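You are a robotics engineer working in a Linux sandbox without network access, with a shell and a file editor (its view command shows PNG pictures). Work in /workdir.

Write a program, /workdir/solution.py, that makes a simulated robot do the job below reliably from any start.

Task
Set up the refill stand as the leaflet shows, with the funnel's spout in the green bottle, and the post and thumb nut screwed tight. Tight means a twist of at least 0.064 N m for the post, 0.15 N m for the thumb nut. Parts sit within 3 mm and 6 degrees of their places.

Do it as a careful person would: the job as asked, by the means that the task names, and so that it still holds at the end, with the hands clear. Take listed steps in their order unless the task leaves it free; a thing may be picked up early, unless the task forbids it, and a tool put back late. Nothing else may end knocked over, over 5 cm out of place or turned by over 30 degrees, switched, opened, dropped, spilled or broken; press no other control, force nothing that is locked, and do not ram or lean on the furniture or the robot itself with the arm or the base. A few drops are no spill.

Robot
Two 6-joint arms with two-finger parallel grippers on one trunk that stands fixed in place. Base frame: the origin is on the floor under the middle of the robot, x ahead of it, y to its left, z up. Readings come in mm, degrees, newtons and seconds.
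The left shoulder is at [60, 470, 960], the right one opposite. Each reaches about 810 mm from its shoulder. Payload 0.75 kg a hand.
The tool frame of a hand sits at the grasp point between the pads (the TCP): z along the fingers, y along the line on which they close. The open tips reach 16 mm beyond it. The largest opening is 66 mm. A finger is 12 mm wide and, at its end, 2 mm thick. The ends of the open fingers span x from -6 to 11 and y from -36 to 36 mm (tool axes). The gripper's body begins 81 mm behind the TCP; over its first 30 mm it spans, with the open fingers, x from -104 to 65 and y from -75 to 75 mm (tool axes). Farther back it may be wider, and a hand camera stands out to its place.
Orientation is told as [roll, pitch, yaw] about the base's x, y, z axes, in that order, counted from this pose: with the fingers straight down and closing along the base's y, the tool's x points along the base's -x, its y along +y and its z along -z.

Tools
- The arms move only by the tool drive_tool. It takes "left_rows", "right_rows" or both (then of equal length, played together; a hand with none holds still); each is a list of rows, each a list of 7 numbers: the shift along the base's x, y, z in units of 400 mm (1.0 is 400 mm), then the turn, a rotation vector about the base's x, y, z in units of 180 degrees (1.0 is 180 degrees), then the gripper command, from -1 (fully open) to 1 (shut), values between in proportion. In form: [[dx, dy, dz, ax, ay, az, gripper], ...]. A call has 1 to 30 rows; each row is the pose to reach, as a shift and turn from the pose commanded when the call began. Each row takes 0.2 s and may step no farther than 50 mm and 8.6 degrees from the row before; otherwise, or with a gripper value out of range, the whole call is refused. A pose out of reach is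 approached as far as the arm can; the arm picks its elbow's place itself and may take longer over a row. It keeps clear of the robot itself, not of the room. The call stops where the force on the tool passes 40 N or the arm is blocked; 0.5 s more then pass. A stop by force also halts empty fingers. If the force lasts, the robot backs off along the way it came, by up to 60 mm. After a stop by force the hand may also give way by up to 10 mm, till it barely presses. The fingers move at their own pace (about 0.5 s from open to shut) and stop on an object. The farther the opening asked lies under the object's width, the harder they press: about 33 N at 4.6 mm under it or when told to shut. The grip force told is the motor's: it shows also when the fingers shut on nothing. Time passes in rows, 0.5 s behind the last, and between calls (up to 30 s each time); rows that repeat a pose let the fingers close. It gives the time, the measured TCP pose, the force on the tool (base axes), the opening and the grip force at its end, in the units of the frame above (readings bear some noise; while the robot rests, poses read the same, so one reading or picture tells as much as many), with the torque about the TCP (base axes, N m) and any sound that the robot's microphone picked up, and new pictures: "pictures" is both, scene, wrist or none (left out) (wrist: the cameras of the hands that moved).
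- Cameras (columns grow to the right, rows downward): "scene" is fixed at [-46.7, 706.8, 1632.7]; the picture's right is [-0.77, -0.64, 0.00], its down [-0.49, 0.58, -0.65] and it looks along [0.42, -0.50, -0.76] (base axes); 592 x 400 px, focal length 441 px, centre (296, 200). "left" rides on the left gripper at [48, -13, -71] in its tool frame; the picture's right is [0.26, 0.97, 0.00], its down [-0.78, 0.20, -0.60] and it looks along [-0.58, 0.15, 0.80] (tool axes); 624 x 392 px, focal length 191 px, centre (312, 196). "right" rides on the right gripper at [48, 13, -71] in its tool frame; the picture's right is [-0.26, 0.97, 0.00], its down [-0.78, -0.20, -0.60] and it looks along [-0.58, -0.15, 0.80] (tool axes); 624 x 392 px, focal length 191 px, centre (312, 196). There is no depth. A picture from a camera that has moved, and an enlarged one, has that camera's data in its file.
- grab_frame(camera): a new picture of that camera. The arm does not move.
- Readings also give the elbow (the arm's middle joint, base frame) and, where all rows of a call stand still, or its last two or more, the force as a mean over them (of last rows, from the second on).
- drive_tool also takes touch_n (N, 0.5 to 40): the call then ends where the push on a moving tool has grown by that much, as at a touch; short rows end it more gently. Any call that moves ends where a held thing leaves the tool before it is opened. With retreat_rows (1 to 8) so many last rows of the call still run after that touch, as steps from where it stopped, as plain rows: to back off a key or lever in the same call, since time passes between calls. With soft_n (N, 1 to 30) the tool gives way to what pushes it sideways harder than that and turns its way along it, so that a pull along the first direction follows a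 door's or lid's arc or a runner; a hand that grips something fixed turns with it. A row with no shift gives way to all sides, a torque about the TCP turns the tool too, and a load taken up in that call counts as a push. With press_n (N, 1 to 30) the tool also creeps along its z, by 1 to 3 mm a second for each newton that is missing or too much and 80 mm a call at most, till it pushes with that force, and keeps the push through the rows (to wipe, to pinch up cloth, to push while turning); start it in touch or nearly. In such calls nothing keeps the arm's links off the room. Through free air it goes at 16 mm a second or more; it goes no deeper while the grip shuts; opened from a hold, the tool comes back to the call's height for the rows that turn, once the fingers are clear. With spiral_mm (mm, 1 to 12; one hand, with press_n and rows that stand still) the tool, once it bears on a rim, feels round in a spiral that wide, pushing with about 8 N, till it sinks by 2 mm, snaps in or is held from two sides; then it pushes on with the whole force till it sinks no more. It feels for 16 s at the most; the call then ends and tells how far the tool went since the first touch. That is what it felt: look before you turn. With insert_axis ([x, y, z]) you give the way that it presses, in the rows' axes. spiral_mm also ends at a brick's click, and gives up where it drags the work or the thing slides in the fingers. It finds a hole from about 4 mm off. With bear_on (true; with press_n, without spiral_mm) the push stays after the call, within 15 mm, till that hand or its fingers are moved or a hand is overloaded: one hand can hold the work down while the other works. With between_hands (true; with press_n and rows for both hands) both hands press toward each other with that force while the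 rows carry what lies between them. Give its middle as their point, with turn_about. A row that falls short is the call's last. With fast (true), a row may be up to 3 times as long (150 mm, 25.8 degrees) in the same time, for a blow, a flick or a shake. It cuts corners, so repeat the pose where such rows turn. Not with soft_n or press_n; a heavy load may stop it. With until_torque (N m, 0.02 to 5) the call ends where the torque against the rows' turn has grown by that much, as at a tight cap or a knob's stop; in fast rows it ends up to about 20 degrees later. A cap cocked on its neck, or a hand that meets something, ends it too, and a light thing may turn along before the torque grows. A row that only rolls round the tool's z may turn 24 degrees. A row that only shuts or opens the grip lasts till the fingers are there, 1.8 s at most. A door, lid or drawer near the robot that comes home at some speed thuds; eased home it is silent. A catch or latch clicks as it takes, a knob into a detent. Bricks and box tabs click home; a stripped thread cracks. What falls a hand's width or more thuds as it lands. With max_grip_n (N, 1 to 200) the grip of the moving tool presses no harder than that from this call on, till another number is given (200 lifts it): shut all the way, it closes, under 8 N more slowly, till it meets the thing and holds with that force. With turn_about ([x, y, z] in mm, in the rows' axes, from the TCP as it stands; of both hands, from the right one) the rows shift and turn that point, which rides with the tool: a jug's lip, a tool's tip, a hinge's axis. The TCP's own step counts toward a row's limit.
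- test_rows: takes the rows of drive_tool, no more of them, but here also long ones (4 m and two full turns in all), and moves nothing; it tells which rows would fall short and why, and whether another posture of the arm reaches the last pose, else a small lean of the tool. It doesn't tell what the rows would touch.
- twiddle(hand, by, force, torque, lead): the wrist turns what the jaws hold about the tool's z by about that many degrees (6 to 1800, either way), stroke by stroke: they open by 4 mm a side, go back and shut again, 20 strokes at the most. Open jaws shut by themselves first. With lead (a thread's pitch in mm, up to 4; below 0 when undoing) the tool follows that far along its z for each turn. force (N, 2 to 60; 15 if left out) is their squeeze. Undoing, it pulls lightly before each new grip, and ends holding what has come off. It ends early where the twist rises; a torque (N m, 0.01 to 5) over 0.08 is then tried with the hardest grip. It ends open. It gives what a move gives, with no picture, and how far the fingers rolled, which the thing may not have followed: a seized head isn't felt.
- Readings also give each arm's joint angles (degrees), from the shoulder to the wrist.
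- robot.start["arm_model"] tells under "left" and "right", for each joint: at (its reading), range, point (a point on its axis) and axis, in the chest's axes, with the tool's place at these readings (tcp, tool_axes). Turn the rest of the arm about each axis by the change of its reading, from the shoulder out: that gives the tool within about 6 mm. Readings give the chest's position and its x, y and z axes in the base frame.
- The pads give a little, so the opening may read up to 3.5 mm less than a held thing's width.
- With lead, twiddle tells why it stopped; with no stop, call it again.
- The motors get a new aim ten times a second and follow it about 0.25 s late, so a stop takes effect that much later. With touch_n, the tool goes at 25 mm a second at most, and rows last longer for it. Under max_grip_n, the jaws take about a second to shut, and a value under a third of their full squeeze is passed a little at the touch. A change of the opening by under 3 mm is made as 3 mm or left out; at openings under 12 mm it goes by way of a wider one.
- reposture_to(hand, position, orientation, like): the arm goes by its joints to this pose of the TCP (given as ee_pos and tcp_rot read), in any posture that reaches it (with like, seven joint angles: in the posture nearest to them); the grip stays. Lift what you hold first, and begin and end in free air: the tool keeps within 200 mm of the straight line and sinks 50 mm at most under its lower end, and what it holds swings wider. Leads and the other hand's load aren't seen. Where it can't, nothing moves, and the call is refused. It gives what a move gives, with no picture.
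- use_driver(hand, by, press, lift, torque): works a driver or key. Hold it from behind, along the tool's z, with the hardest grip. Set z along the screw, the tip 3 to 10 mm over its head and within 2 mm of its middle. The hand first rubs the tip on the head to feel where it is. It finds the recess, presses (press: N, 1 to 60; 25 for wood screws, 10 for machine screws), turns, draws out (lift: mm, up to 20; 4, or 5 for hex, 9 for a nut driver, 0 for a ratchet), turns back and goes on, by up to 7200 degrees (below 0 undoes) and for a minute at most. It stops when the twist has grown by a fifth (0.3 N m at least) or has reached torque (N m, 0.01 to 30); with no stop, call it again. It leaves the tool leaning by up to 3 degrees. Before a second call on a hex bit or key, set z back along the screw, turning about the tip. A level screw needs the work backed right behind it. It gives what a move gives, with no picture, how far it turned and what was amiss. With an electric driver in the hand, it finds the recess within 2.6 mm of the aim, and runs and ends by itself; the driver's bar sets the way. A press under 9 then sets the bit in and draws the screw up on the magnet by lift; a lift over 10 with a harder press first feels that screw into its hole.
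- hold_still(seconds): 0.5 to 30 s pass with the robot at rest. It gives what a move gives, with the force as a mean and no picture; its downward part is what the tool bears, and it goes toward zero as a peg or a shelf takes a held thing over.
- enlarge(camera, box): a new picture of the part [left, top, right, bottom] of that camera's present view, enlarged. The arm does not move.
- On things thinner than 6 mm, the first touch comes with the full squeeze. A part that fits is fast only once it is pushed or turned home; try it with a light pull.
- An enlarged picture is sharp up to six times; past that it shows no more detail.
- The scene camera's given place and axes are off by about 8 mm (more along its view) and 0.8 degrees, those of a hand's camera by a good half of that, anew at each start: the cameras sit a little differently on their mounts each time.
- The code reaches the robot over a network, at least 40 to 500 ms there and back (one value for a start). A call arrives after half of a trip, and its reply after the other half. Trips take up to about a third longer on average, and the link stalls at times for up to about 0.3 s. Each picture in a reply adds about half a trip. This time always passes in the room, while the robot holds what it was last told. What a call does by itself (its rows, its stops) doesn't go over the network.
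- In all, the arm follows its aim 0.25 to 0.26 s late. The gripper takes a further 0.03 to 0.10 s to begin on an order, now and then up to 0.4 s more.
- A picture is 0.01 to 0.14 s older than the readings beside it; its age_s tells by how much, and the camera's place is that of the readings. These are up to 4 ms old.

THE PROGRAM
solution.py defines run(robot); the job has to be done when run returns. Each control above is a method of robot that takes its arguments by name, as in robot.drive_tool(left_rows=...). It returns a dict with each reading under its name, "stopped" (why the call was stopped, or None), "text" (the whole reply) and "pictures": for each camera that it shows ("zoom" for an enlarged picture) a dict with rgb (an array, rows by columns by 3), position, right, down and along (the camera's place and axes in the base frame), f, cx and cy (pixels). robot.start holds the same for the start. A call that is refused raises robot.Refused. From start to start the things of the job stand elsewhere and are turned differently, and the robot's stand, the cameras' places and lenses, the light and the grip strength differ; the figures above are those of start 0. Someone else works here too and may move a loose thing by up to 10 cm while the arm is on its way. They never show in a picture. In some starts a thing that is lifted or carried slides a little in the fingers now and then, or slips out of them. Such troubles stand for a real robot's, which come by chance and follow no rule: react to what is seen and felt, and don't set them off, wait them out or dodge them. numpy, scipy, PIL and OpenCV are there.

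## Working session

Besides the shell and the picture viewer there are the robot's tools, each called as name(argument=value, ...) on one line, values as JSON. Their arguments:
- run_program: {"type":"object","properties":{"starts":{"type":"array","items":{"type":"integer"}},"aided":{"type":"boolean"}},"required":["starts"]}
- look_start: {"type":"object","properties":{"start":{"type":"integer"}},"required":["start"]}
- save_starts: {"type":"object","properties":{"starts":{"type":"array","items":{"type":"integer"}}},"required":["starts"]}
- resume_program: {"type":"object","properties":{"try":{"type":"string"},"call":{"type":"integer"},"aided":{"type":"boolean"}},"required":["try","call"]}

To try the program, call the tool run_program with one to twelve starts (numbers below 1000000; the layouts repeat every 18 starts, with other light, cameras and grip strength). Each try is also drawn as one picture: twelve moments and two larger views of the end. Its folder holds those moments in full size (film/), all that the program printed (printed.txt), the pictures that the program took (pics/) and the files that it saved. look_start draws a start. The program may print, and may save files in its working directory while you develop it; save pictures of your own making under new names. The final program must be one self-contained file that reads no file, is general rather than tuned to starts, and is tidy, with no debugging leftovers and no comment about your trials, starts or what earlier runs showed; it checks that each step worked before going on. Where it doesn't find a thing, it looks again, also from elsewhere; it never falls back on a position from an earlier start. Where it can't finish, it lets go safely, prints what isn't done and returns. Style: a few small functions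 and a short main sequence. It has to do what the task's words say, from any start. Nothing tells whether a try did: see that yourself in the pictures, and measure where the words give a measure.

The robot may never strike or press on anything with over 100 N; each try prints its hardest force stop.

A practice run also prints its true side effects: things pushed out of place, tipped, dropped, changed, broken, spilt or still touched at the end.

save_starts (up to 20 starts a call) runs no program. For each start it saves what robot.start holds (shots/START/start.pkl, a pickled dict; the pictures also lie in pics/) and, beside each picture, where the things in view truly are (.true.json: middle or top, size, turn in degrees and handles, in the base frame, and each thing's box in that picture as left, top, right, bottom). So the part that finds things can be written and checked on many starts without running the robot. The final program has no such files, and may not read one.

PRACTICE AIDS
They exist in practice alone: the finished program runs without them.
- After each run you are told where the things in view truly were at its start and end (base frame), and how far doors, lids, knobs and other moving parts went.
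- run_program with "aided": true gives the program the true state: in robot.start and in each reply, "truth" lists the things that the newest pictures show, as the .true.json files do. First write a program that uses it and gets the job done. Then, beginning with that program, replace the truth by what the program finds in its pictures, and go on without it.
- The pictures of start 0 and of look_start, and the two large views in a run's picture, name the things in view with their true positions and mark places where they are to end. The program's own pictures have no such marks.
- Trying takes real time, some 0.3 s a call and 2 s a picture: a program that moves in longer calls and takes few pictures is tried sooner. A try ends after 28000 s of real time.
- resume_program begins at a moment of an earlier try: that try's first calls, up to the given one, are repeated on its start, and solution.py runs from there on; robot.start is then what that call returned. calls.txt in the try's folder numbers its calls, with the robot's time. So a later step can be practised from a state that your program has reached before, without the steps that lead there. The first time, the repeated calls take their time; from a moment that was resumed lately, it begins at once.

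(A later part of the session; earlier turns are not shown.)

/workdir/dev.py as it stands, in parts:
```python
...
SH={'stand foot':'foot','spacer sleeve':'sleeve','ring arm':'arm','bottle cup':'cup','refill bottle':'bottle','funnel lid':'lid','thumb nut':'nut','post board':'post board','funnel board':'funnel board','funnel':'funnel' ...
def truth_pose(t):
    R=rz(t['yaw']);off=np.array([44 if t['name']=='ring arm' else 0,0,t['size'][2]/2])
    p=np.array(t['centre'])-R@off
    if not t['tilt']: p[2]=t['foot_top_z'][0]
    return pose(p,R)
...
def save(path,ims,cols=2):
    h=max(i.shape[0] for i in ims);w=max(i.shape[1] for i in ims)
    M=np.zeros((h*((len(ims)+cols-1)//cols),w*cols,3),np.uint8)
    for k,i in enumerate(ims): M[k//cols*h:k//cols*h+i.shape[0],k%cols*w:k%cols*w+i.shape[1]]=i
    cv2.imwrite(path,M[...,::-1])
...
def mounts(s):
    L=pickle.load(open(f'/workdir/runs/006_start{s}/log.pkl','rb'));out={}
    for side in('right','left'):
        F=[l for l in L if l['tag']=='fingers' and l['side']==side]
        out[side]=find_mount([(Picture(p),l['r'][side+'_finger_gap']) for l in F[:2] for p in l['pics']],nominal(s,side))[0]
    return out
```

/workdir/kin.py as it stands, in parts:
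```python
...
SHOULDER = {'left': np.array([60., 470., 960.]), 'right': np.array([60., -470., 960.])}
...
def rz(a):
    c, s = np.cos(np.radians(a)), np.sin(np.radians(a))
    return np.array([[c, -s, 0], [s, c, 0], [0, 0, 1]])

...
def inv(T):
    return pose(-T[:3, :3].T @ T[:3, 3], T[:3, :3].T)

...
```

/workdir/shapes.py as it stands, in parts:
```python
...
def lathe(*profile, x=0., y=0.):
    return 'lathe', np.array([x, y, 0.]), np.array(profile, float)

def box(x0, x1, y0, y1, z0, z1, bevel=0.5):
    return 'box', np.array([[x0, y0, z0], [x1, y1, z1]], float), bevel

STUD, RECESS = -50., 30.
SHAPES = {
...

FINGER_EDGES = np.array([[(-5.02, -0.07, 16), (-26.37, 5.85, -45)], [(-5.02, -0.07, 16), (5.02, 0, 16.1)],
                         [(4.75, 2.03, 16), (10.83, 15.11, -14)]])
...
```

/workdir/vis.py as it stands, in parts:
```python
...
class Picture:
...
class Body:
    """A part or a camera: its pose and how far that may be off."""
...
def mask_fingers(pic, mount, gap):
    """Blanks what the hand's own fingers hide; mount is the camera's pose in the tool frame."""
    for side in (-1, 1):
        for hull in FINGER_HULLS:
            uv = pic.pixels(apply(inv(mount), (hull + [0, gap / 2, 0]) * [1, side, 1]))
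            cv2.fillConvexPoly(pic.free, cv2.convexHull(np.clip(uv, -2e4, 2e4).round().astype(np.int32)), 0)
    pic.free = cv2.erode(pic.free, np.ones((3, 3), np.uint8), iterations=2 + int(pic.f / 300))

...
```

```bash
cd /workdir && cat exp.py; echo ------; cat t6.py; echo -----; cat t7.py; echo ----; cat t8.py; ls runs; ls start0/pics; cat tools/tr.py
```

```text
def run(robot):
    R=Arm(robot,'right');L=Arm(robot,'left')
    park={'left':pose([200,450,1100],aim(0,0)),'right':pose([200,-450,1100],aim(0,0))}
    for A in (L,R): A.step([0,0,60]);A.joint(park[A.side])
    P=dict(foot=[434,-105,765],stud=[480,-86,772],rec=[406,-116,765],sleeve=[478,-406,860],sl2=[478,-406,770],arm=[418,-336,771],cup=[352,227,768],bottle=[465,273,820],funnel=[510,165,798],strainer=[408,70,766],lid=[421,175,770],post=[499,-309,905],holder=[499,-309,780],nut=[338,-347,763],tube=[480,130,790])
    H=dict(foot=90,stud=20,rec=40,sleeve=25,sl2=25,arm=60,cup=38,bottle=50,funnel=55,strainer=38,lid=38,post=25,holder=35,nut=22,tube=45)
    def view(A,p,az,tilt,names):
        T=pose(p,aim(az,tilt))
        if inverse(A.side,T) is None: print('no',p);return
        A.joint(T)
        A.step([0,0,0])
        A.snap('geo',[(np.array(P[n]),H[n]*1.15) for n in names])
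    L.joint(pose([330,230,950],aim(0,0)))
    left=['cup','bottle','funnel','strainer','lid','tube']
    for p,az,tilt in (([300,230,860],0,0),([340,170,850],0,15),([380,170,840],0,0),([330,90,850],0,0),([400,80,850],-20,0),([380,230,850],0,0),([470,240,910],-20,0),([500,170,910],-30,0),([380,200,880],-20,25),([400,160,860],0,25),([300,170,900],-20,20)):
        view(L,p,az,tilt,left)
    L.step([0,0,100]);L.joint(park['left'])
    R.joint(pose([330,-200,1000],aim(20,0)))
    for p,az,tilt in (([380,-130,900],20,0),([400,-115,830],20,0),([460,-100,850],30,0),([360,-150,830],40,20),([420,-120,830],90,0)):
        view(R,p,az,tilt,['foot','stud','rec'])
    for p,az,tilt in (([320,-250,900],0,0),([300,-340,830],0,0),([350,-340,830],0,0),([390,-340,850],0,0),([390,-340,900],0,25),([400,-350,980],0,10),([480,-350,990],0,0),([380,-350,1000],0,25)):
        view(R,p,az,tilt,['sleeve','sl2','arm','post','holder','nut'])
    R.joint(park['right'])
    dump()
------
from dev import *
import itertools
def coarse(pic,cam,parts):
    world={n:b.T for n,b in parts.items()};P=[];N=[]
    for n in parts:
        e,nn=visible_edges(pic,cam.T,n,world);k=e[:,9]>0;P.append(apply(world[n],e[k,:3]));N.append(nn[k])
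    P=np.vstack(P);N=np.vstack(N)
    if len(P)<30: return
    g=cv2.GaussianBlur(pic.soft,(0,0),1.5);gx=cv2.Sobel(g,cv2.CV_32F,1,0)/8;gy=cv2.Sobel(g,cv2.CV_32F,0,1)/8
    gx[pic.free==0]=0;gy[pic.free==0]=0
    ws=np.array(list(itertools.product(np.arange(-8,8.1,.8),repeat=3)))
    Rs=Rot.from_rotvec(ws,degrees=True).as_matrix()
    P=P[::2];N=N[::2]
    loc=np.einsum('nj,kji->kni',P-cam.T[:3,3],Rs@cam.T[:3,:3]);uv=pic.pixels(loc)
    s=np.minimum(np.linalg.norm(sample(gx,uv)*N[:,:1]+sample(gy,uv)*N[:,1:],axis=2),8).sum(1)
    cam.T=nudge(cam.T,np.r_[0,0,0,ws[s.argmax()]]);cam.prior=cam.T.copy()
def world_of(L):
    T={}
    for l in L:
        for t in l['truth']:
            if t['name'] in SH and not t['tilt']: T.setdefault(SH[t['name']],t)
    return {n:Body(truth_pose(t),(.4,.4,.02),(.02,.02,.3)) for n,t in T.items()}
if __name__=='__main__':
  for s in (0,7,12):
    L=pickle.load(open(f'runs/006_start{s}/log.pkl','rb'));parts=world_of(L);Ms=mounts(s);views=[];ls=[]
    for l in L:
        if l['cam']=='scene' or l['tag']=='fingers': continue
        side=l['side'];pic=Picture(l['pics'][0]);mask_fingers(pic,Ms[side],66)
        l['read']=pic.told@inv(nominal(s,side))
        cam=Body(l['read']@Ms[side],8,3)
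        coarse(pic,cam,parts)
        fixed={n:Body(b.T,.1,.02) for n,b in parts.items()}
        fit([(pic,cam)],fixed,reach=7)
        if cam.score>.5 and cam.seen>100: views.append((pic,cam));ls.append(l)
    print(s,len(views))
    fit(views,parts,reach=1.5)
    out=[]
    for (pic,cam),l in zip(views,ls):
        true=cam.T@inv(Ms[l['side']]);out.append((l['side'],l['tag'],l['read'],true,l['r'],l['C'],np.sqrt(np.diag(cam.cov))))
        if s==12 and len(out)%4==0: print(l['side'][0],l['tag'],between(l['read'],true),round(cam.score,2),cam.seen,between(read_pose(l['r'],l['side']),l['read']))
    for n,b in parts.items():
        if s==12: print(n,between(b.prior,b.T),round(b.score,2))
    pickle.dump(out,open(f'cal{s}.pkl','wb'))
-----
from t6 import *
import os
L=pickle.load(open('runs/007_start12/log.pkl','rb'));parts=world_of(L);Ms=mounts(12)
for n,b in parts.items(): b.info[:2,:2]*=(100 if n!='arm' else .01)
fun=parts.pop('funnel')
if os.path.exists('geo_cams.pkl'): cams=pickle.load(open('geo_cams.pkl','rb'))
else: cams={}
views=[];V=[]
for i,l in enumerate(L):
    side=l['side'];pics=[Picture(p) for p in l['pics']]
    for p in pics: mask_fingers(p,Ms[side],66)
    if i not in cams:
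        cam=Body(pics[0].told@inv(nominal(12,side))@Ms[side],8,3);coarse(pics[0],cam,parts)
        fit([(pics[0],cam)],{n:Body(b.T,.1,.02) for n,b in parts.items()},reach=7);cams[i]=cam.T
    cam=Body(cams[i],5,2);V.append([(p,cam) for p in pics])
parts['funnel']=fun
found=[]
for i in range(0,len(V),1): found+=match(V[i],parts if i<7 else {n:b for n,b in parts.items() if n!='funnel'},[n for n in parts if i<7 or n!='funnel'],2.5)
solve(found,parts,[1,.8,.6,.5,.4,.3,.3,.25,.25])
for i in range(len(V)): cams[i]=V[i][0][1].T
pickle.dump(cams,open('geo_cams.pkl','wb'))
for n,b in parts.items(): print(n,between(b.prior,b.T)[[0,1,5]],round(b.score,2),end='; ')
print()
rows={}
for pic,camera,name,e,normal,place,weight,scale in found:
    if scale<2: continue
    T=parts[name].T;P=apply(T,e[:,:3]);local=apply(inv(camera.T),P)
    miss=place-(pic.pixels(local)*normal).sum(1)[:,None];z=local[:,2:]
    d=pic.f/z*np.c_[normal,-(normal*local[:,:2]).sum(1)/z[:,0]]@camera.T[:3,:3].T@T[:3,:3]
    for tag in np.unique(e[:,10]):
        k=e[:,10]==tag;kind,a,b=SHAPES[name][int(tag//100)]
        if kind=='lathe':
            rad=(e[k,:3]-a)*[1,1,0];rad/=np.linalg.norm(rad,axis=1,keepdims=True)
        else: rad=e[k,6:9]*[1,1,0];rad/=np.linalg.norm(rad,axis=1,keepdims=True)
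        for jr,jz,m,w in zip((d[k]*rad).sum(1),d[k,2],miss[k],weight[k]):
            rows.setdefault((name,tag),[]).append((jr,jz,m[w>.1],w[w>.1]))
want=sys.argv[1:]
for (name,tag),R in sorted(rows.items()):
    if len(R)<40 or (want and name not in want): continue
    kind,a,b=SHAPES[name][int(tag//100)];t=tag%100
    R=R[::max(1,len(R)//500)]
    jr=np.concatenate([[r[0]]*len(r[2]) for r in R]);jz=np.concatenate([[r[1]]*len(r[2]) for r in R]);m=np.concatenate([r[2] for r in R]);w=np.concatenate([r[3] for r in R])
    G=np.mgrid[-2:2.01:.1,-2.5:2.51:.1].reshape(2,-1).T
    if t%1: G=G[np.abs(G[:,1])<.01]
    S=(w*np.exp(-.5*((m-G[:,:1]*jr-G[:,1:]*jz)/.8)**2)).sum(1)/len(R)-.004*np.linalg.norm(G,axis=1)
    k0=np.linalg.norm(G,axis=1).argmin()
    if S.max()<.3 or S.max()-S[k0]<.08: continue
    print(f"{name}[{tag:g}]{b[int(t)] if kind=='lathe' else ''} {S[k0]:.2f}->{S.max():.2f} d={G[S.argmax()]}",end=' | ')
pickle.dump(({n:b.T for n,b in parts.items()},cams),open('geo_fit.pkl','wb'))
----
from t6 import *
L=pickle.load(open('runs/007_start12/log.pkl','rb'));W,cams=pickle.load(open('geo_fit.pkl','rb'));parts={n:Body(T) for n,T in W.items()}
out=[]
for a in sys.argv[1:]:
    i,k=map(int,a.split('.'));p=Picture(L[i]['pics'][k]);p.rgb=(255*(p.rgb/255)**.7).astype(np.uint8);out.append(draw(p,Body(cams[i]),parts,1.4))
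save('v/a.png',out)
002_start0
003_start0
004_start1
005_start0
005_start12
005_start7
006_start0
006_start12
006_start7
007_start12
000_left.json
000_left.png
000_right.json
000_right.png
000_scene.json
000_scene.png
import pickle,json,glob,sys
sh={'stand foot':'foot','spacer sleeve':'sleeve','ring arm':'arm','bottle cup':'cup','refill bottle':'bottle','funnel lid':'lid','thumb nut':'nut','post board':'pb','funnel board':'fb','funnel':'funnel','post':'post','strainer':'strainer'}
for s in map(int,sys.argv[1:]):
    T={}
    for f in glob.glob(f'shots/{s}/pics/*.true.json'):
        for t in json.load(open(f))['things']:
            if t['name'] in sh: T[t['name']]=t
    print(s,'; '.join((f"{sh[n]} {t['centre'][0]:.0f},{t['centre'][1]:.0f},{t['centre'][2]:.0f} y{t['yaw']:.0f}"+(f" T{t['tilt']}" if t['tilt'] else '')) for n,t in sorted(T.items())))
```

View /workdir/start0/pics/000_scene.png

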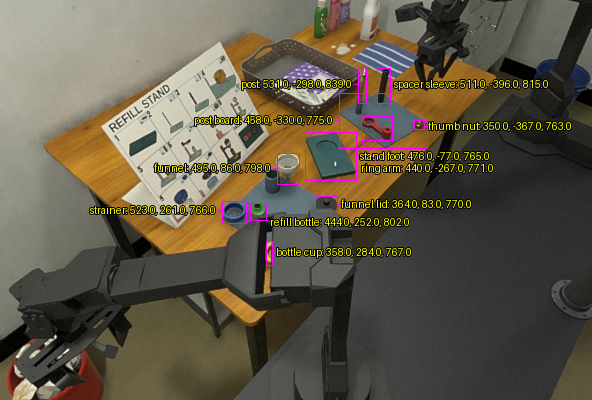

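```bash
cd /workdir && python3 - <<'E'
import re
s=open('shapes.py').read()
a=s.index("STUD, RECESS");b=s.index("FINGER_EDGES")
new='''STUD, RECESS = -50., 29.
SHAPES = {
    'foot': [box(-85, 85, -50, 50, 0, 16, 1.8),
             lathe((6, 16), (4, 16), (4, 29), (3, 30), (0, 30), x=STUD),
             lathe((40, 16), (31, 16), (29.8, 14.8), (29.8, 11), (0, 11), x=RECESS)],
    'post': [lathe((0, 0), (6, 0), (6, 144), (5, 145), (4, 145), (4, 165), (3, 166), (0, 166))],
    'sleeve': [lathe((6.5, 0), (11, 0), (11, 117.5), (10.5, 118), (7.5, 118), (6.5, 117), (6.5, 0))],
    'cup': [lathe((19.6, 0), (28, 0), (29, 1), (29, 23.3), (28.3, 24), (20.9, 24), (19.6, 22.7), (19.6, 0))],
    'bottle': [lathe((0, 0), (17, 0), (19, 2), (19, 79.8), (17, 80.3), (9.8, 81), (9.8, 92), (7.9, 92), (7.9, 70), (0, 70))],
    'arm': [lathe((6.5, 0), (13, 0), (13, 30), (7.3, 30), (6.5, 29.2), (6.5, 0)),
            lathe((15.5, 0), (23, 0), (23, 10), (15.5, 10), (15.5, 0), x=79),
            box(10, 58, -8, 8, 0, 10)],
    'nut': [lathe((4.3, 0), (14, 0), (14, 13.5), (13.5, 14), (4.8, 14), (4.3, 13.5), (4.3, 0))],
    'funnel': [lathe((0, 0), (3.8, 0), (4.7, 22), (14.8, 38), (14.8, 46), (16, 46), (29, 70), (29, 84), (26.6, 84), (26.6, 70.5), (13, 48), (0, 30))],
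    'strainer': [lathe((0, 0), (26.2, 0), (26.2, 9.5), (29, 9.5), (29, 21), (25, 21), (23.9, 20), (23.9, 2), (0, 2))],
    'lid': [lathe((0, 0), (23.5, 0), (23.5, 6), (29, 6), (29, 10), (7, 10), (7, 17), (9, 18), (9, 27.5), (8.5, 28), (0, 28))],
    'post board': [box(-95, 95, -105, 105, 0, 6, 2.4), lathe((12, 6), (10.4, 6), (10.4, 51), (7.4, 51), (7.4, 6), x=-45, y=65)],
    'funnel board': [box(-105, 105, -105, 105, 0, 6, 2.4), lathe((20, 6), (18.5, 6), (18.5, 62), (15, 62), (15, 6), x=55, y=65)],
}

'''
open('shapes.py','w').write(s[:a]+new+s[b:])
E
time python3 t7.py; python3 - <<'E'
import pickle
L=pickle.load(open('/workdir/runs/007_start12/log.pkl','rb'))
for i,l in enumerate(L): print(i,l['side'],len(l['pics']),l['C'][:3,3].round())
E
```

```text
foot [0.13 0.03 0.14] 0.77; sleeve [-0.14 -0.43  0.13] 0.83; arm [ 0.64 -0.15 -0.11] 0.68; cup [-0.08 -0.    0.01] 0.84; bottle [ 0.08 -0.43  0.26] 0.76; strainer [ 0.24  0.44 -0.25] 0.7; lid [-0.34  0.01  0.74] 0.59; post [ 0.06  0.28 -0.01] 0.73; nut [0.11 0.15 0.01] 0.79; funnel board [-0.06  0.53  0.23] 0.54; post board [-0.05 -0.62 -0.45] 0.84; funnel [0.06 0.05 0.01] 0.65; 
arm[1][13.  0.] 0.19->0.45 d=[ 0.5 -0.5] | arm[2][13. 30.] 0.26->0.35 d=[ 1.7 -1.2] | arm[3][ 7.3 30. ] 0.22->0.31 d=[-0.2 -1.2] | arm[4][ 6.5 29.2] 0.24->0.33 d=[ 0.5 -0.3] | arm[101][23.  0.] 0.43->0.69 d=[ 0.2 -0.3] | arm[103][15.5 10. ] 0.60->0.72 d=[0.1 0.3] | arm[200] 0.47->0.78 d=[ 0.1 -0.4] | arm[203] 0.07->0.85 d=[0.1 1.1] | bottle[3][19.  79.8] 0.38->0.61 d=[-0.3  0.1] | bottle[5][ 9.8 81. ] 0.09->0.40 d=[-0.2 -0.7] | bottle[6][ 9.8 92. ] 0.38->0.49 d=[-2.  -0.2] | cup[4][28.3 24. ] 0.36->0.76 d=[ 0.7 -0.7] | cup[5][20.9 24. ] 0.50->0.65 d=[-1.3 -1.4] | foot[0] 0.37->0.74 d=[-2.  -0.9] | foot[1] 0.36->0.69 d=[-0.1 -0.5] | foot[2] 0.42->0.68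 d=[-0.2  0.1] | foot[3] 0.51->0.86 d=[-0.2  0.1] | foot[11] 0.60->0.70 d=[-1.6 -2.5] | foot[13] 0.14->0.72 d=[0.7 0.2] | foot[101][ 4. 16.] 0.23->0.68 d=[-0.1  0.7] | foot[102][ 4. 29.] 0.23->0.62 d=[-1.1  1.2] | foot[103][ 3. 30.] 0.45->0.71 d=[0.  0.3] | foot[201][31. 16.] 0.22->0.38 d=[-1.1 -0.9] | foot[202][29.8 14.8] 0.29->0.38 d=[0.1 0.3] | funnel[2.5][ 4.7 22. ] 0.61->0.73 d=[-0.2  0. ] | funnel[3][14.8 38. ] 0.18->0.32 d=[-0.4 -0.1] | funnel[5.5][16. 46.] 0.19->0.51 d=[0.4 0. ] | funnel[7][29. 84.] 0.46->0.65 d=[0.1 0.3] | funnel[8][26.6 84. ] 0.35->0.65 d=[ 0.  -0.6] | funnel[9][26.6 70.5] 0.42->0.55 d=[ 0.3 -0.3] | funnel board[0] 0.44->0.64 d=[-2.  -2.5] | funnel board[102][18.5 62. ] 0.16->0.38 d=[-0.4 -0.9] | lid[1][23.5  0. ] 0.00->0.53 d=[-1.3  2.5] | lid[3][29.  6.] 0.05->0.37 d=[-0.8  2.5] | lid[3.5][29.  6.] 0.45->0.54 d=[-0.1  0. ] | lid[5][ 7. 10.] 0.17->0.46 d=[-0.1  0.5] | lid[9][ 8.5 28. ] 0.15->0.36 d=[ 0.6 -0.5] | nut[1][14.  0.] 0.17->0.38 d=[0.  0.6] | nut[2][14.  13.5] 0.69->0.79 d=[ 0.  -0.3] | nut[3][13.5 14. ] 0.40->0.78 d=[ 0.5 -0.8] | nut[4][ 4.8 14. ] 0.14->0.80 d=[-0.5 -0.9] | nut[5][ 4.3 13.5] 0.64->0.79 d=[ 0.  -0.4] | post[2][  6. 144.] 0.20->0.63 d=[ 0.  -0.6] | post[3][  5. 145.] 0.10->0.53 d=[ 0.9 -1.6] | post[4][  4. 145.] 0.26->0.53 d=[0.4 0. ] | post[5][  4. 165.] 0.13->0.49 d=[-1.1  1. ] | post board[102][10.4 51. ] 0.19->0.58 d=[ 0.  -0.8] | post board[103][ 7.4 51. ] 0.58->0.69 d=[ 0.  -0.2] | sleeve[2][ 11.  117.5] 0.53->0.65 d=[-0.1 -0.2] | sleeve[3][ 10.5 118. ] 0.27->0.57 d=[ 0.5 -0.6] | sleeve[4][  7.5 118. ] 0.32->0.56 d=[-1.  -1.1] | sleeve[5][  6.5 117. ] 0.65->0.76 d=[ 0.  -0.1] | strainer[1][26.2  0. ] 0.06->0.52 d=[0.  1.3] | strainer[5][25. 21.] 0.34->0.63 d=[-1.1 -1.2] | strainer[6][23.9 20. ] 0.55->0.65 d=[ 0.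  -0.2] | 0 left 7 [300. 230. 860.]
1 left 7 [340. 170. 850.]
2 left 7 [380. 170. 840.]
3 left 7 [330.  90. 850.]
4 left 7 [400.  80. 850.]
5 left 7 [380. 230. 850.]
6 left 6 [470. 240. 910.]
7 left 6 [500. 170. 910.]
8 left 7 [380. 200. 880.]
9 left 7 [400. 160. 860.]
10 left 7 [300. 170. 900.]
11 right 4 [ 380. -130.  900.]
12 right 4 [ 400. -115.  830.]
13 right 4 [ 460. -100.  850.]
14 right 4 [ 360. -150.  830.]
15 right 4 [ 420. -120.  830.]
16 right 7 [ 320. -250.  900.]
17 right 6 [ 300. -340.  830.]
18 right 6 [ 350. -340.  830.]
19 right 6 [ 390. -340.  850.]
20 right 6 [ 390. -340.  900.]
21 right 7 [ 400. -350.  980.]
22 right 6 [ 480. -350.  990.]
23 right 6 [ 380. -350. 1000.]
real	0m6.289s
user	0m5.857s
sys	0m0.649s
```

```bash
cd /workdir && python3 - <<'E'
import pickle,cv2,numpy as np
from dev import *
L=pickle.load(open('/workdir/runs/007_start12/log.pkl','rb'))
seen={}
for l in L:
    for t in l['truth']: seen.setdefault(t['name'],t)
for n,t in seen.items(): print(n,t['size'],t.get('foot_top_z'),{k:v for k,v in t.items() if k not in('name','size','foot_top_z','box','centre')})
save('v/a.png',[L[10]['pics'][0]['rgb'],L[11]['pics'][0]['rgb'],L[16]['pics'][0]['rgb'],L[21]['pics'][0]['rgb']])
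E
```

```text
stand foot [170.0, 100.0, 30.0] [750.0, 780.0] {'yaw': -158.0, 'tilt': 0}
spacer sleeve [22.0, 22.0, 118.0] [756.0, 874.0] {'yaw': -102.0, 'tilt': 0}
ring arm [115.0, 46.0, 30.0] [756.0, 786.0] {'yaw': -102.0, 'tilt': 0}
bottle cup [58.0, 58.0, 24.0] [756.0, 780.0] {'yaw': -85.0, 'tilt': 0}
refill bottle [38.0, 38.0, 92.0] [756.0, 848.0] {'yaw': 30.0, 'tilt': 0}
funnel [58.0, 58.0, 84.0] [756.0, 840.0] {'yaw': -63.0, 'tilt': 0}
strainer [58.0, 58.0, 21.0] [756.0, 777.0] {'yaw': 128.0, 'tilt': 0}
funnel lid [58.0, 58.0, 28.0] [756.0, 784.0] {'yaw': -85.0, 'tilt': 0}
post [12.0, 12.0, 166.0] [756.0, 922.0] {'yaw': -102.0, 'tilt': 0}
thumb nut [28.0, 28.0, 14.0] [756.0, 770.0] {'yaw': -129.0, 'tilt': 0}
funnel board [210.0, 210.0, 62.0] [750.0, 812.0] {'yaw': -85.0, 'tilt': 0}
post board [190.0, 210.0, 51.0] [750.0, 801.0] {'yaw': -102.0, 'tilt': 0}
refill stand leaflet [420.0, 193.0, 265.0] [750.0, 1015.0] {'yaw': -87.0, 'tilt': 0}Traceback (most recent call last):
  File "<stdin>", line 7, in <module>
KeyError: 'size'
```

View /workdir/v/a.png

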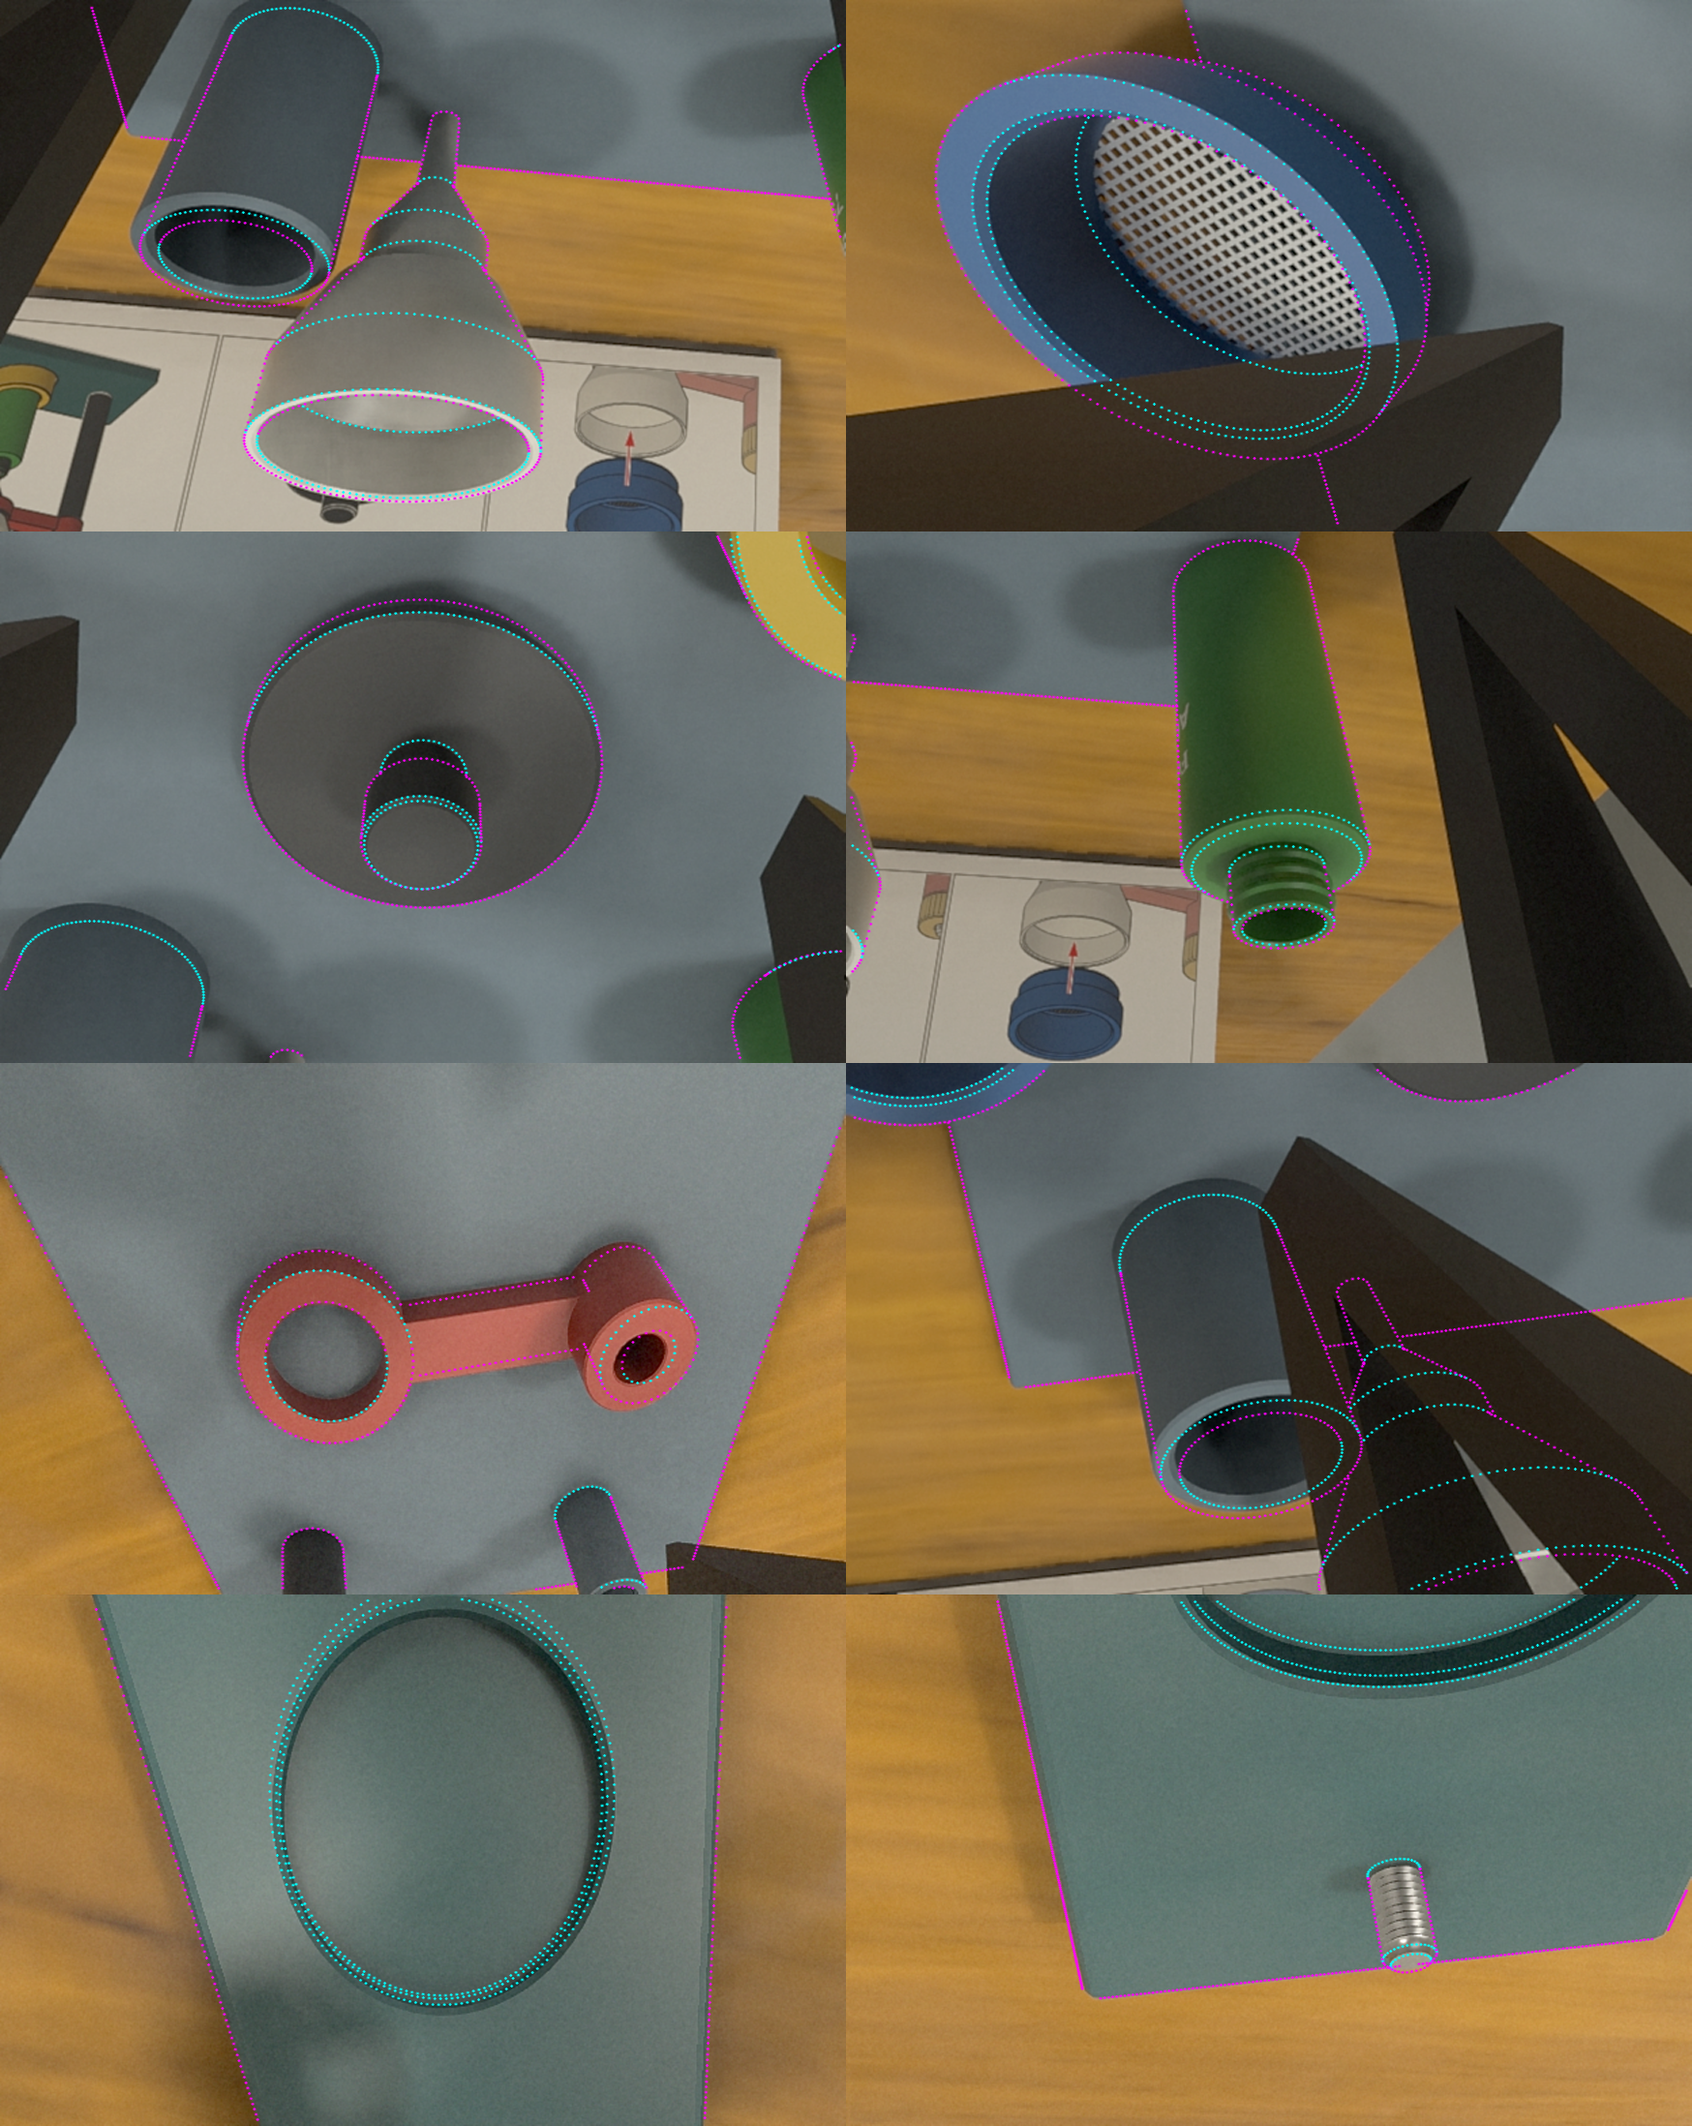

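```bash
cd /workdir && cat > tools/plan.py <<'E'
import sys;sys.path.insert(0,'/workdir')
from dev import *
def truth(s):
    T={}
    for f in glob.glob(f'/workdir/shots/{s}/pics/*.true.json'):
        for t in json.load(open(f))['things']: T[t['name']]=t
    return T
if __name__=='__main__':
  ims=[];k=.36
  col={'foot':(0,110,110),'post':(0,0,0),'sleeve':(90,90,90),'arm':(220,40,40),'nut':(200,150,0),'cup':(240,200,0),'bottle':(0,180,0),'funnel':(255,0,255),'strainer':(40,80,255),'lid':(30,30,30)}
  for s in range(18):
    im=np.full((int(560*k),int(1100*k),3),255,np.uint8);px=lambda p:np.round(np.c_[(550-p[:,1])*k,(740-p[:,0])*k]*16).astype(np.int32)
    a=np.linspace(0,2*np.pi,80);ring=np.c_[np.cos(a),np.sin(a)]
    for sd in SHOULDER.values(): cv2.polylines(im,[px(sd[:2]+560*ring)],True,(200,200,255),1,cv2.LINE_AA,4)
    for n,t in truth(s).items():
        if 'size' not in t: continue
        c=np.array(t['centre'][:2]);R=rz(t['yaw'])[:2,:2];h=np.array(t['size'][:2])/2;m=SH.get(n)
        P=c+(ring*h if m in('post','sleeve','nut','cup','bottle','funnel','strainer','lid') else np.array([[1,1],[1,-1],[-1,-1],[-1,1]])*h)@R.T
        cv2.polylines(im,[px(P)],True,col.get(m,(150,150,150)),2 if t['tilt']>40 else 1,cv2.LINE_AA,4)
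        if m=='foot': cv2.fillPoly(im,[px(c+R@[-50,0]+ring*6)],(0,0,0),cv2.LINE_AA,4)
        if m=='funnel board': cv2.polylines(im,[px(c+R@[55,65]+ring*19)],True,(150,150,150),1,cv2.LINE_AA,4)
    cv2.putText(im,str(s),(3,15),0,.5,(0,0,0));cv2.rectangle(im,(0,0),im.shape[1::-1],(0,0,0));ims.append(im)
  save('v/a.png',ims,3)
E
python3 tools/plan.py
```

```text
(no output)
```

View /workdir/v/a.png

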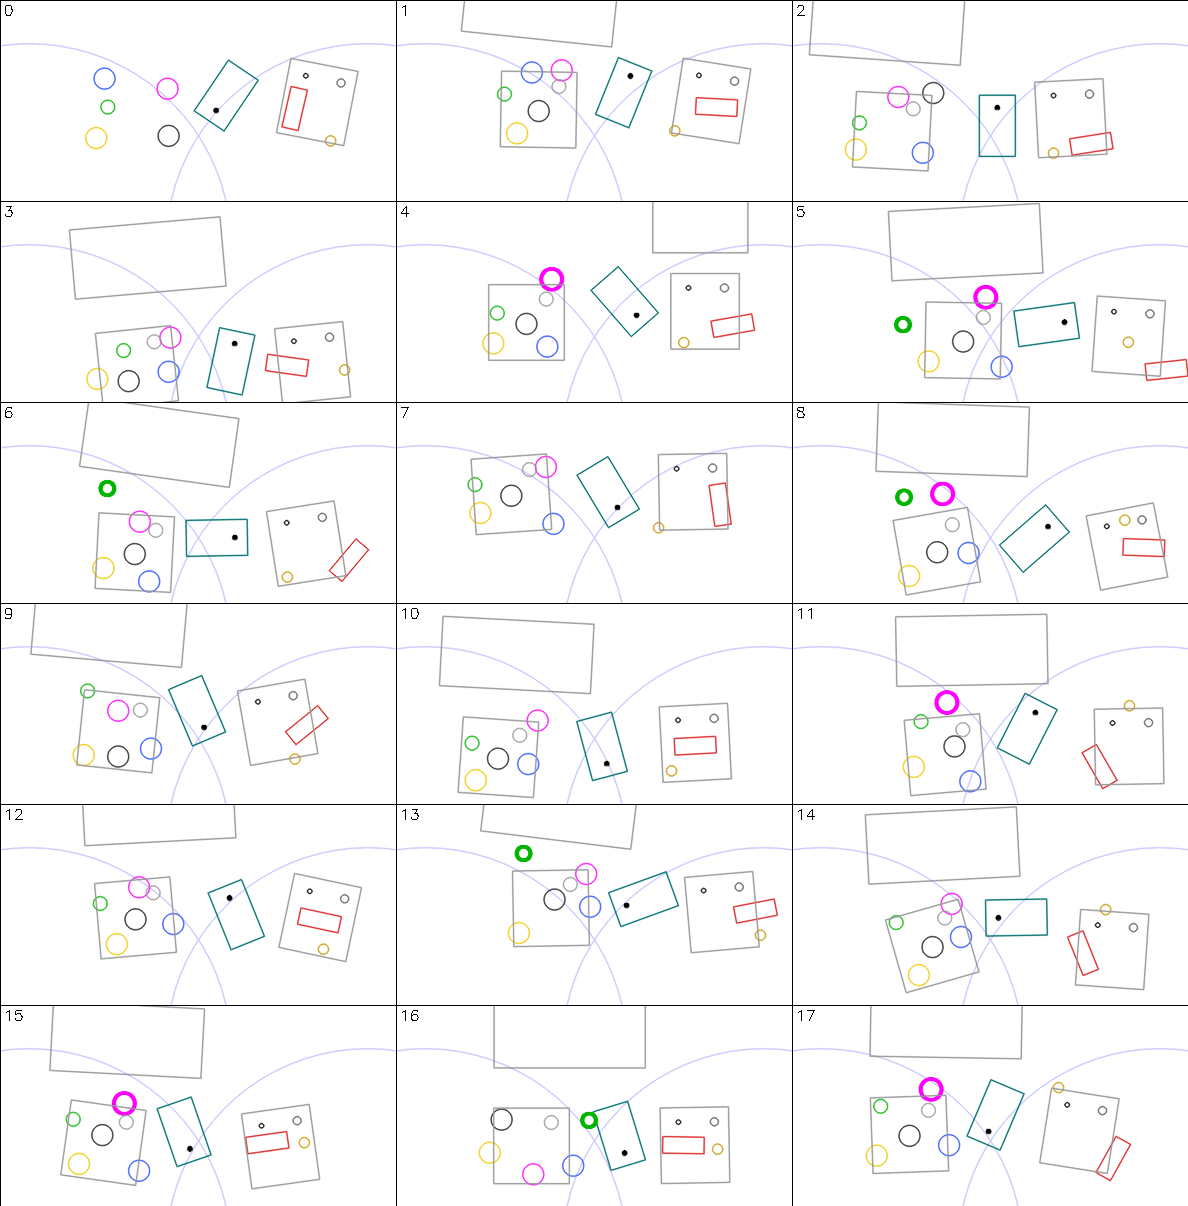

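```bash
cd /workdir && python3 - <<'E'
import sys;sys.path.insert(0,'tools')
from plan import *
S={}
for s in range(18):
    for n,t in truth(s).items():
        if 'size' in t and not t['tilt']: S.setdefault(n,set()).add(tuple(t['size']))
for n,v in S.items(): print(n,v)
E
cat > t9.py <<'E'
from t6 import *
L=pickle.load(open('runs/007_start12/log.pkl','rb'));W,cams=pickle.load(open('geo_fit.pkl','rb'));Ms=mounts(12)
V=[]
for i,l in enumerate(L):
    for p in l['pics']:
        p=Picture(p);mask_fingers(p,Ms[l['side']],66);V.append((i,p))
# split compound parts into pieces and fit each piece on its own
for name,pieces in (('foot',(0,1,2)),('arm',(0,1)),('funnel board',(0,1)),('post board',(0,1))):
    keep=SHAPES[name]
    for k in pieces:
        SHAPES['x']=[keep[k]]
        res=[]
        b=Body(W[name],(3,3,2),(.02,.02,.02));parts={n:Body(T,.01,.01) for n,T in W.items() if n!=name};parts['x']=b
        views=[(p,Body(cams[i],.02,.005)) for i,p in V if p.f>300 and (i>=11)==(name!='funnel board')]
        fit(views,parts,['x'],reach=1.7)
        d=inv(W[name])@b.T;print(name,k,d[:3,3],round(b.score,2),b.seen)
E
python3 t9.py
```

```text
stand foot {(170.0, 100.0, 30.0)}
spacer sleeve {(22.0, 22.0, 118.0)}
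ring arm {(115.0, 46.0, 30.0)}
refill bottle {(38.0, 38.0, 92.0)}
funnel {(58.0, 58.0, 84.0)}
strainer {(58.0, 58.0, 21.0)}
funnel lid {(58.0, 58.0, 28.0)}
post {(12.0, 12.0, 166.0)}
thumb nut {(28.0, 28.0, 14.0)}
post board {(190.0, 210.0, 51.0)}
bottle cup {(58.0, 58.0, 24.0)}
funnel board {(210.0, 210.0, 62.0)}
refill stand leaflet {(420.0, 193.0, 265.0)}
plastic basket {(264.0, 351.0, 77.0)}
foot 0 [-0.15  0.01 -0.56] 0.81 2666
foot 1 [0.1  0.04 0.36] 0.75 357
foot 2 [-0.57  0.12 -0.14] 0.59 375
arm 0 [ 1.65 -0.6   0.68] 0.47 926
arm 1 [-0.18 -0.35  0.61] 0.76 1519
funnel board 0 [ 0.03 -0.09  0.06] 0.64 5781
funnel board 1 [-0.29 -4.79 -0.36] 0.26 3944
post board 0 [ 0.   -0.02  0.06] 0.85 5366
post board 1 [-0.03  0.14 -0.61] 0.81 1784
```

```bash
cd /workdir && python3 - <<'E'
s=open('shapes.py').read()
a=s.index("STUD, RECESS");b=s.index("FINGER_EDGES")
new='''STUD, RECESS = -50., 28.
SHAPES = {
    'foot': [box(-85, 85, -50, 50, 0, 16, 1.8),
             lathe((6, 16), (4, 16), (4, 29), (3, 30), (0, 30), x=STUD),
             lathe((40, 16), (31.3, 16), (29.8, 14.5), (29.8, 10), (0, 10), x=RECESS)],
    'post': [lathe((0, 0), (6, 0), (6, 143.4), (5.4, 144), (4, 144), (4, 165), (3, 166), (0, 166))],
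    'sleeve': [lathe((6.5, 0), (11, 0), (11, 117.4), (10.4, 118), (7.5, 118), (6.5, 117), (6.5, 0))],
    'cup': [lathe((19.6, 0), (28, 0), (29, 1), (29, 23.3), (28.3, 24), (20.9, 24), (19.6, 22.7), (19.6, 0))],
    'bottle': [lathe((0, 0), (17, 0), (19, 2), (19, 79), (18, 80), (9.8, 80), (9.8, 92), (7.9, 92), (7.9, 70), (0, 70))],
    'arm': [lathe((6.5, 0), (14, 0), (14, 30), (7.3, 30), (6.5, 29.2), (6.5, 0)),
            lathe((15.5, 0), (23, 0), (23, 10), (15.5, 10), (15.5, 0), x=RECESS - STUD),
            box(12, 57, -8, 8, 0, 10)],
    'nut': [lathe((4.3, 0), (14, 0), (14, 13.2), (13.2, 14), (5.1, 14), (4.3, 13.2), (4.3, 0))],
    'funnel': [lathe((0, 0), (3.8, 0), (4.6, 22), (14.8, 38), (14.8, 46), (16.4, 46), (29, 70), (29, 84), (26.6, 84), (26.6, 70.5), (13, 48), (0, 30))],
    'strainer': [lathe((0, 0), (25, 0), (26.1, 1.1), (26.1, 9.5), (29, 9.5), (29, 21), (25, 21), (23.9, 19.9), (23.9, 2), (0, 2))],
    'lid': [lathe((0, 0), (23.3, 0), (23.3, 6), (29, 6), (29, 10), (7, 10), (7, 17), (9, 18), (9, 27.5), (8.5, 28), (0, 28))],
    'post board': [box(-95, 95, -105, 105, 0, 6, 2.4), lathe((12, 6), (10.4, 6), (10.4, 50.4), (7.4, 50.8), (7.4, 6), x=-45, y=65)],
    'funnel board': [box(-105, 105, -105, 105, 0, 6, 2.4), lathe((20, 6), (18.5, 6), (18.5, 62), (15, 62), (15, 6), x=55, y=60)],
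}

'''
open('shapes.py','w').write(s[:a]+new+s[b:])
E
sed -i "s/off=np.array(\[44 if/off=np.array([43.5 if/" dev.py
python3 t7.py foot arm "funnel board" bottle funnel; python3 t9.py; python3 t8.py 12.2 19.2 1.6 4.4 
```

```text
foot [0.11 0.06 0.14] 0.79; sleeve [-0.16 -0.44  0.12] 0.83; arm [ 0.37 -0.55  0.01] 0.73; cup [-0.06  0.01  0.  ] 0.84; bottle [ 0.07 -0.43  0.1 ] 0.76; strainer [ 0.23  0.52 -0.07] 0.77; lid [-0.35  0.04  1.41] 0.59; post [ 0.05  0.25 -0.  ] 0.73; nut [ 0.13  0.13 -0.  ] 0.8; funnel board [-0.03  0.38  0.2 ] 0.6; post board [-0.03 -0.61 -0.46] 0.84; funnel [0.04 0.08 0.  ] 0.66; 
arm[1][14.  0.] 0.29->0.74 d=[-0.2  0.6] | arm[2][14. 30.] 0.43->0.73 d=[ 0.  -0.5] | arm[3][ 7.3 30. ] 0.02->0.74 d=[-1.  -0.5] | arm[4][ 6.5 29.2] 0.59->0.77 d=[-0.2  0.3] | arm[101][23.  0.] 0.44->0.70 d=[ 0.2 -0.3] | arm[103][15.5 10. ] 0.61->0.75 d=[0.1 0.3] | arm[200] 0.65->0.76 d=[ 0.1 -0.2] | arm[203] 0.03->0.83 d=[0.1 1.3] | bottle[3][19. 79.] 0.32->0.55 d=[-0.3  0.8] | bottle[4][18. 80.] 0.14->0.60 d=[ 0.7 -0.2] | bottle[5][ 9.8 80. ] 0.22->0.45 d=[-0.1  0.3] | bottle[6][ 9.8 92. ] 0.30->0.52 d=[-1.9 -0.5] | bottle[7][ 7.9 92. ] 0.47->0.62 d=[ 0.  -0.4] | foot[0] 0.37->0.75 d=[-1.7 -0.7] | foot[1] 0.42->0.79 d=[-0.1 -0.4] | foot[2] 0.52->0.63 d=[-0.1  0.6] | foot[3] 0.54->0.89 d=[-0.2  0.1] | foot[13] 0.74->0.86 d=[0.1 0. ] | foot[101][ 4. 16.] 0.15->0.68 d=[-0.2  0.8] | foot[102][ 4. 29.] 0.26->0.57 d=[-1.1  1.4] | foot[103][ 3. 30.] 0.25->0.70 d=[0.  0.5] | foot[201][31.3 16. ] 0.23->0.60 d=[-1.5 -1.2] | foot[202][29.8 14.5] 0.51->0.62 d=[0.  0.3] | funnel[1.5][3.8 0. ] 0.39->0.51 d=[0.2 0. ] | funnel[3][14.8 38. ] 0.18->0.32 d=[-0.4 -0.1] | funnel[5.5][16.4 46. ] 0.33->0.53 d=[0.3 0. ] | funnel[7][29. 84.] 0.51->0.67 d=[0.  0.2] | funnel[8][26.6 84. ] 0.32->0.67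 d=[ 0.  -0.6] | funnel[9][26.6 70.5] 0.38->0.55 d=[ 0.2 -0.3] | funnel board[0] 0.36->0.65 d=[-1.9 -2.4] | funnel board[102][18.5 62. ] 0.09->0.37 d=[1.8 0.3] | foot 0 [-0.09 -0.02 -0.45] 0.82 2666
foot 1 [-0.33  0.03  0.22] 0.74 354
foot 2 [-0.06  0.05 -0.06] 0.63 373
arm 0 [-0.08  0.37 -0.67] 0.7 982
arm 1 [-0.12 -0.36  0.62] 0.76 1519
funnel board 0 [-0.09 -0.09  0.06] 0.64 5787
funnel board 1 [ 0.36  0.22 -0.29] 0.37 3914
post board 0 [ 0.01 -0.02  0.03] 0.85 5362
post board 1 [ 0.02  0.01 -0.15] 0.81 1769
```

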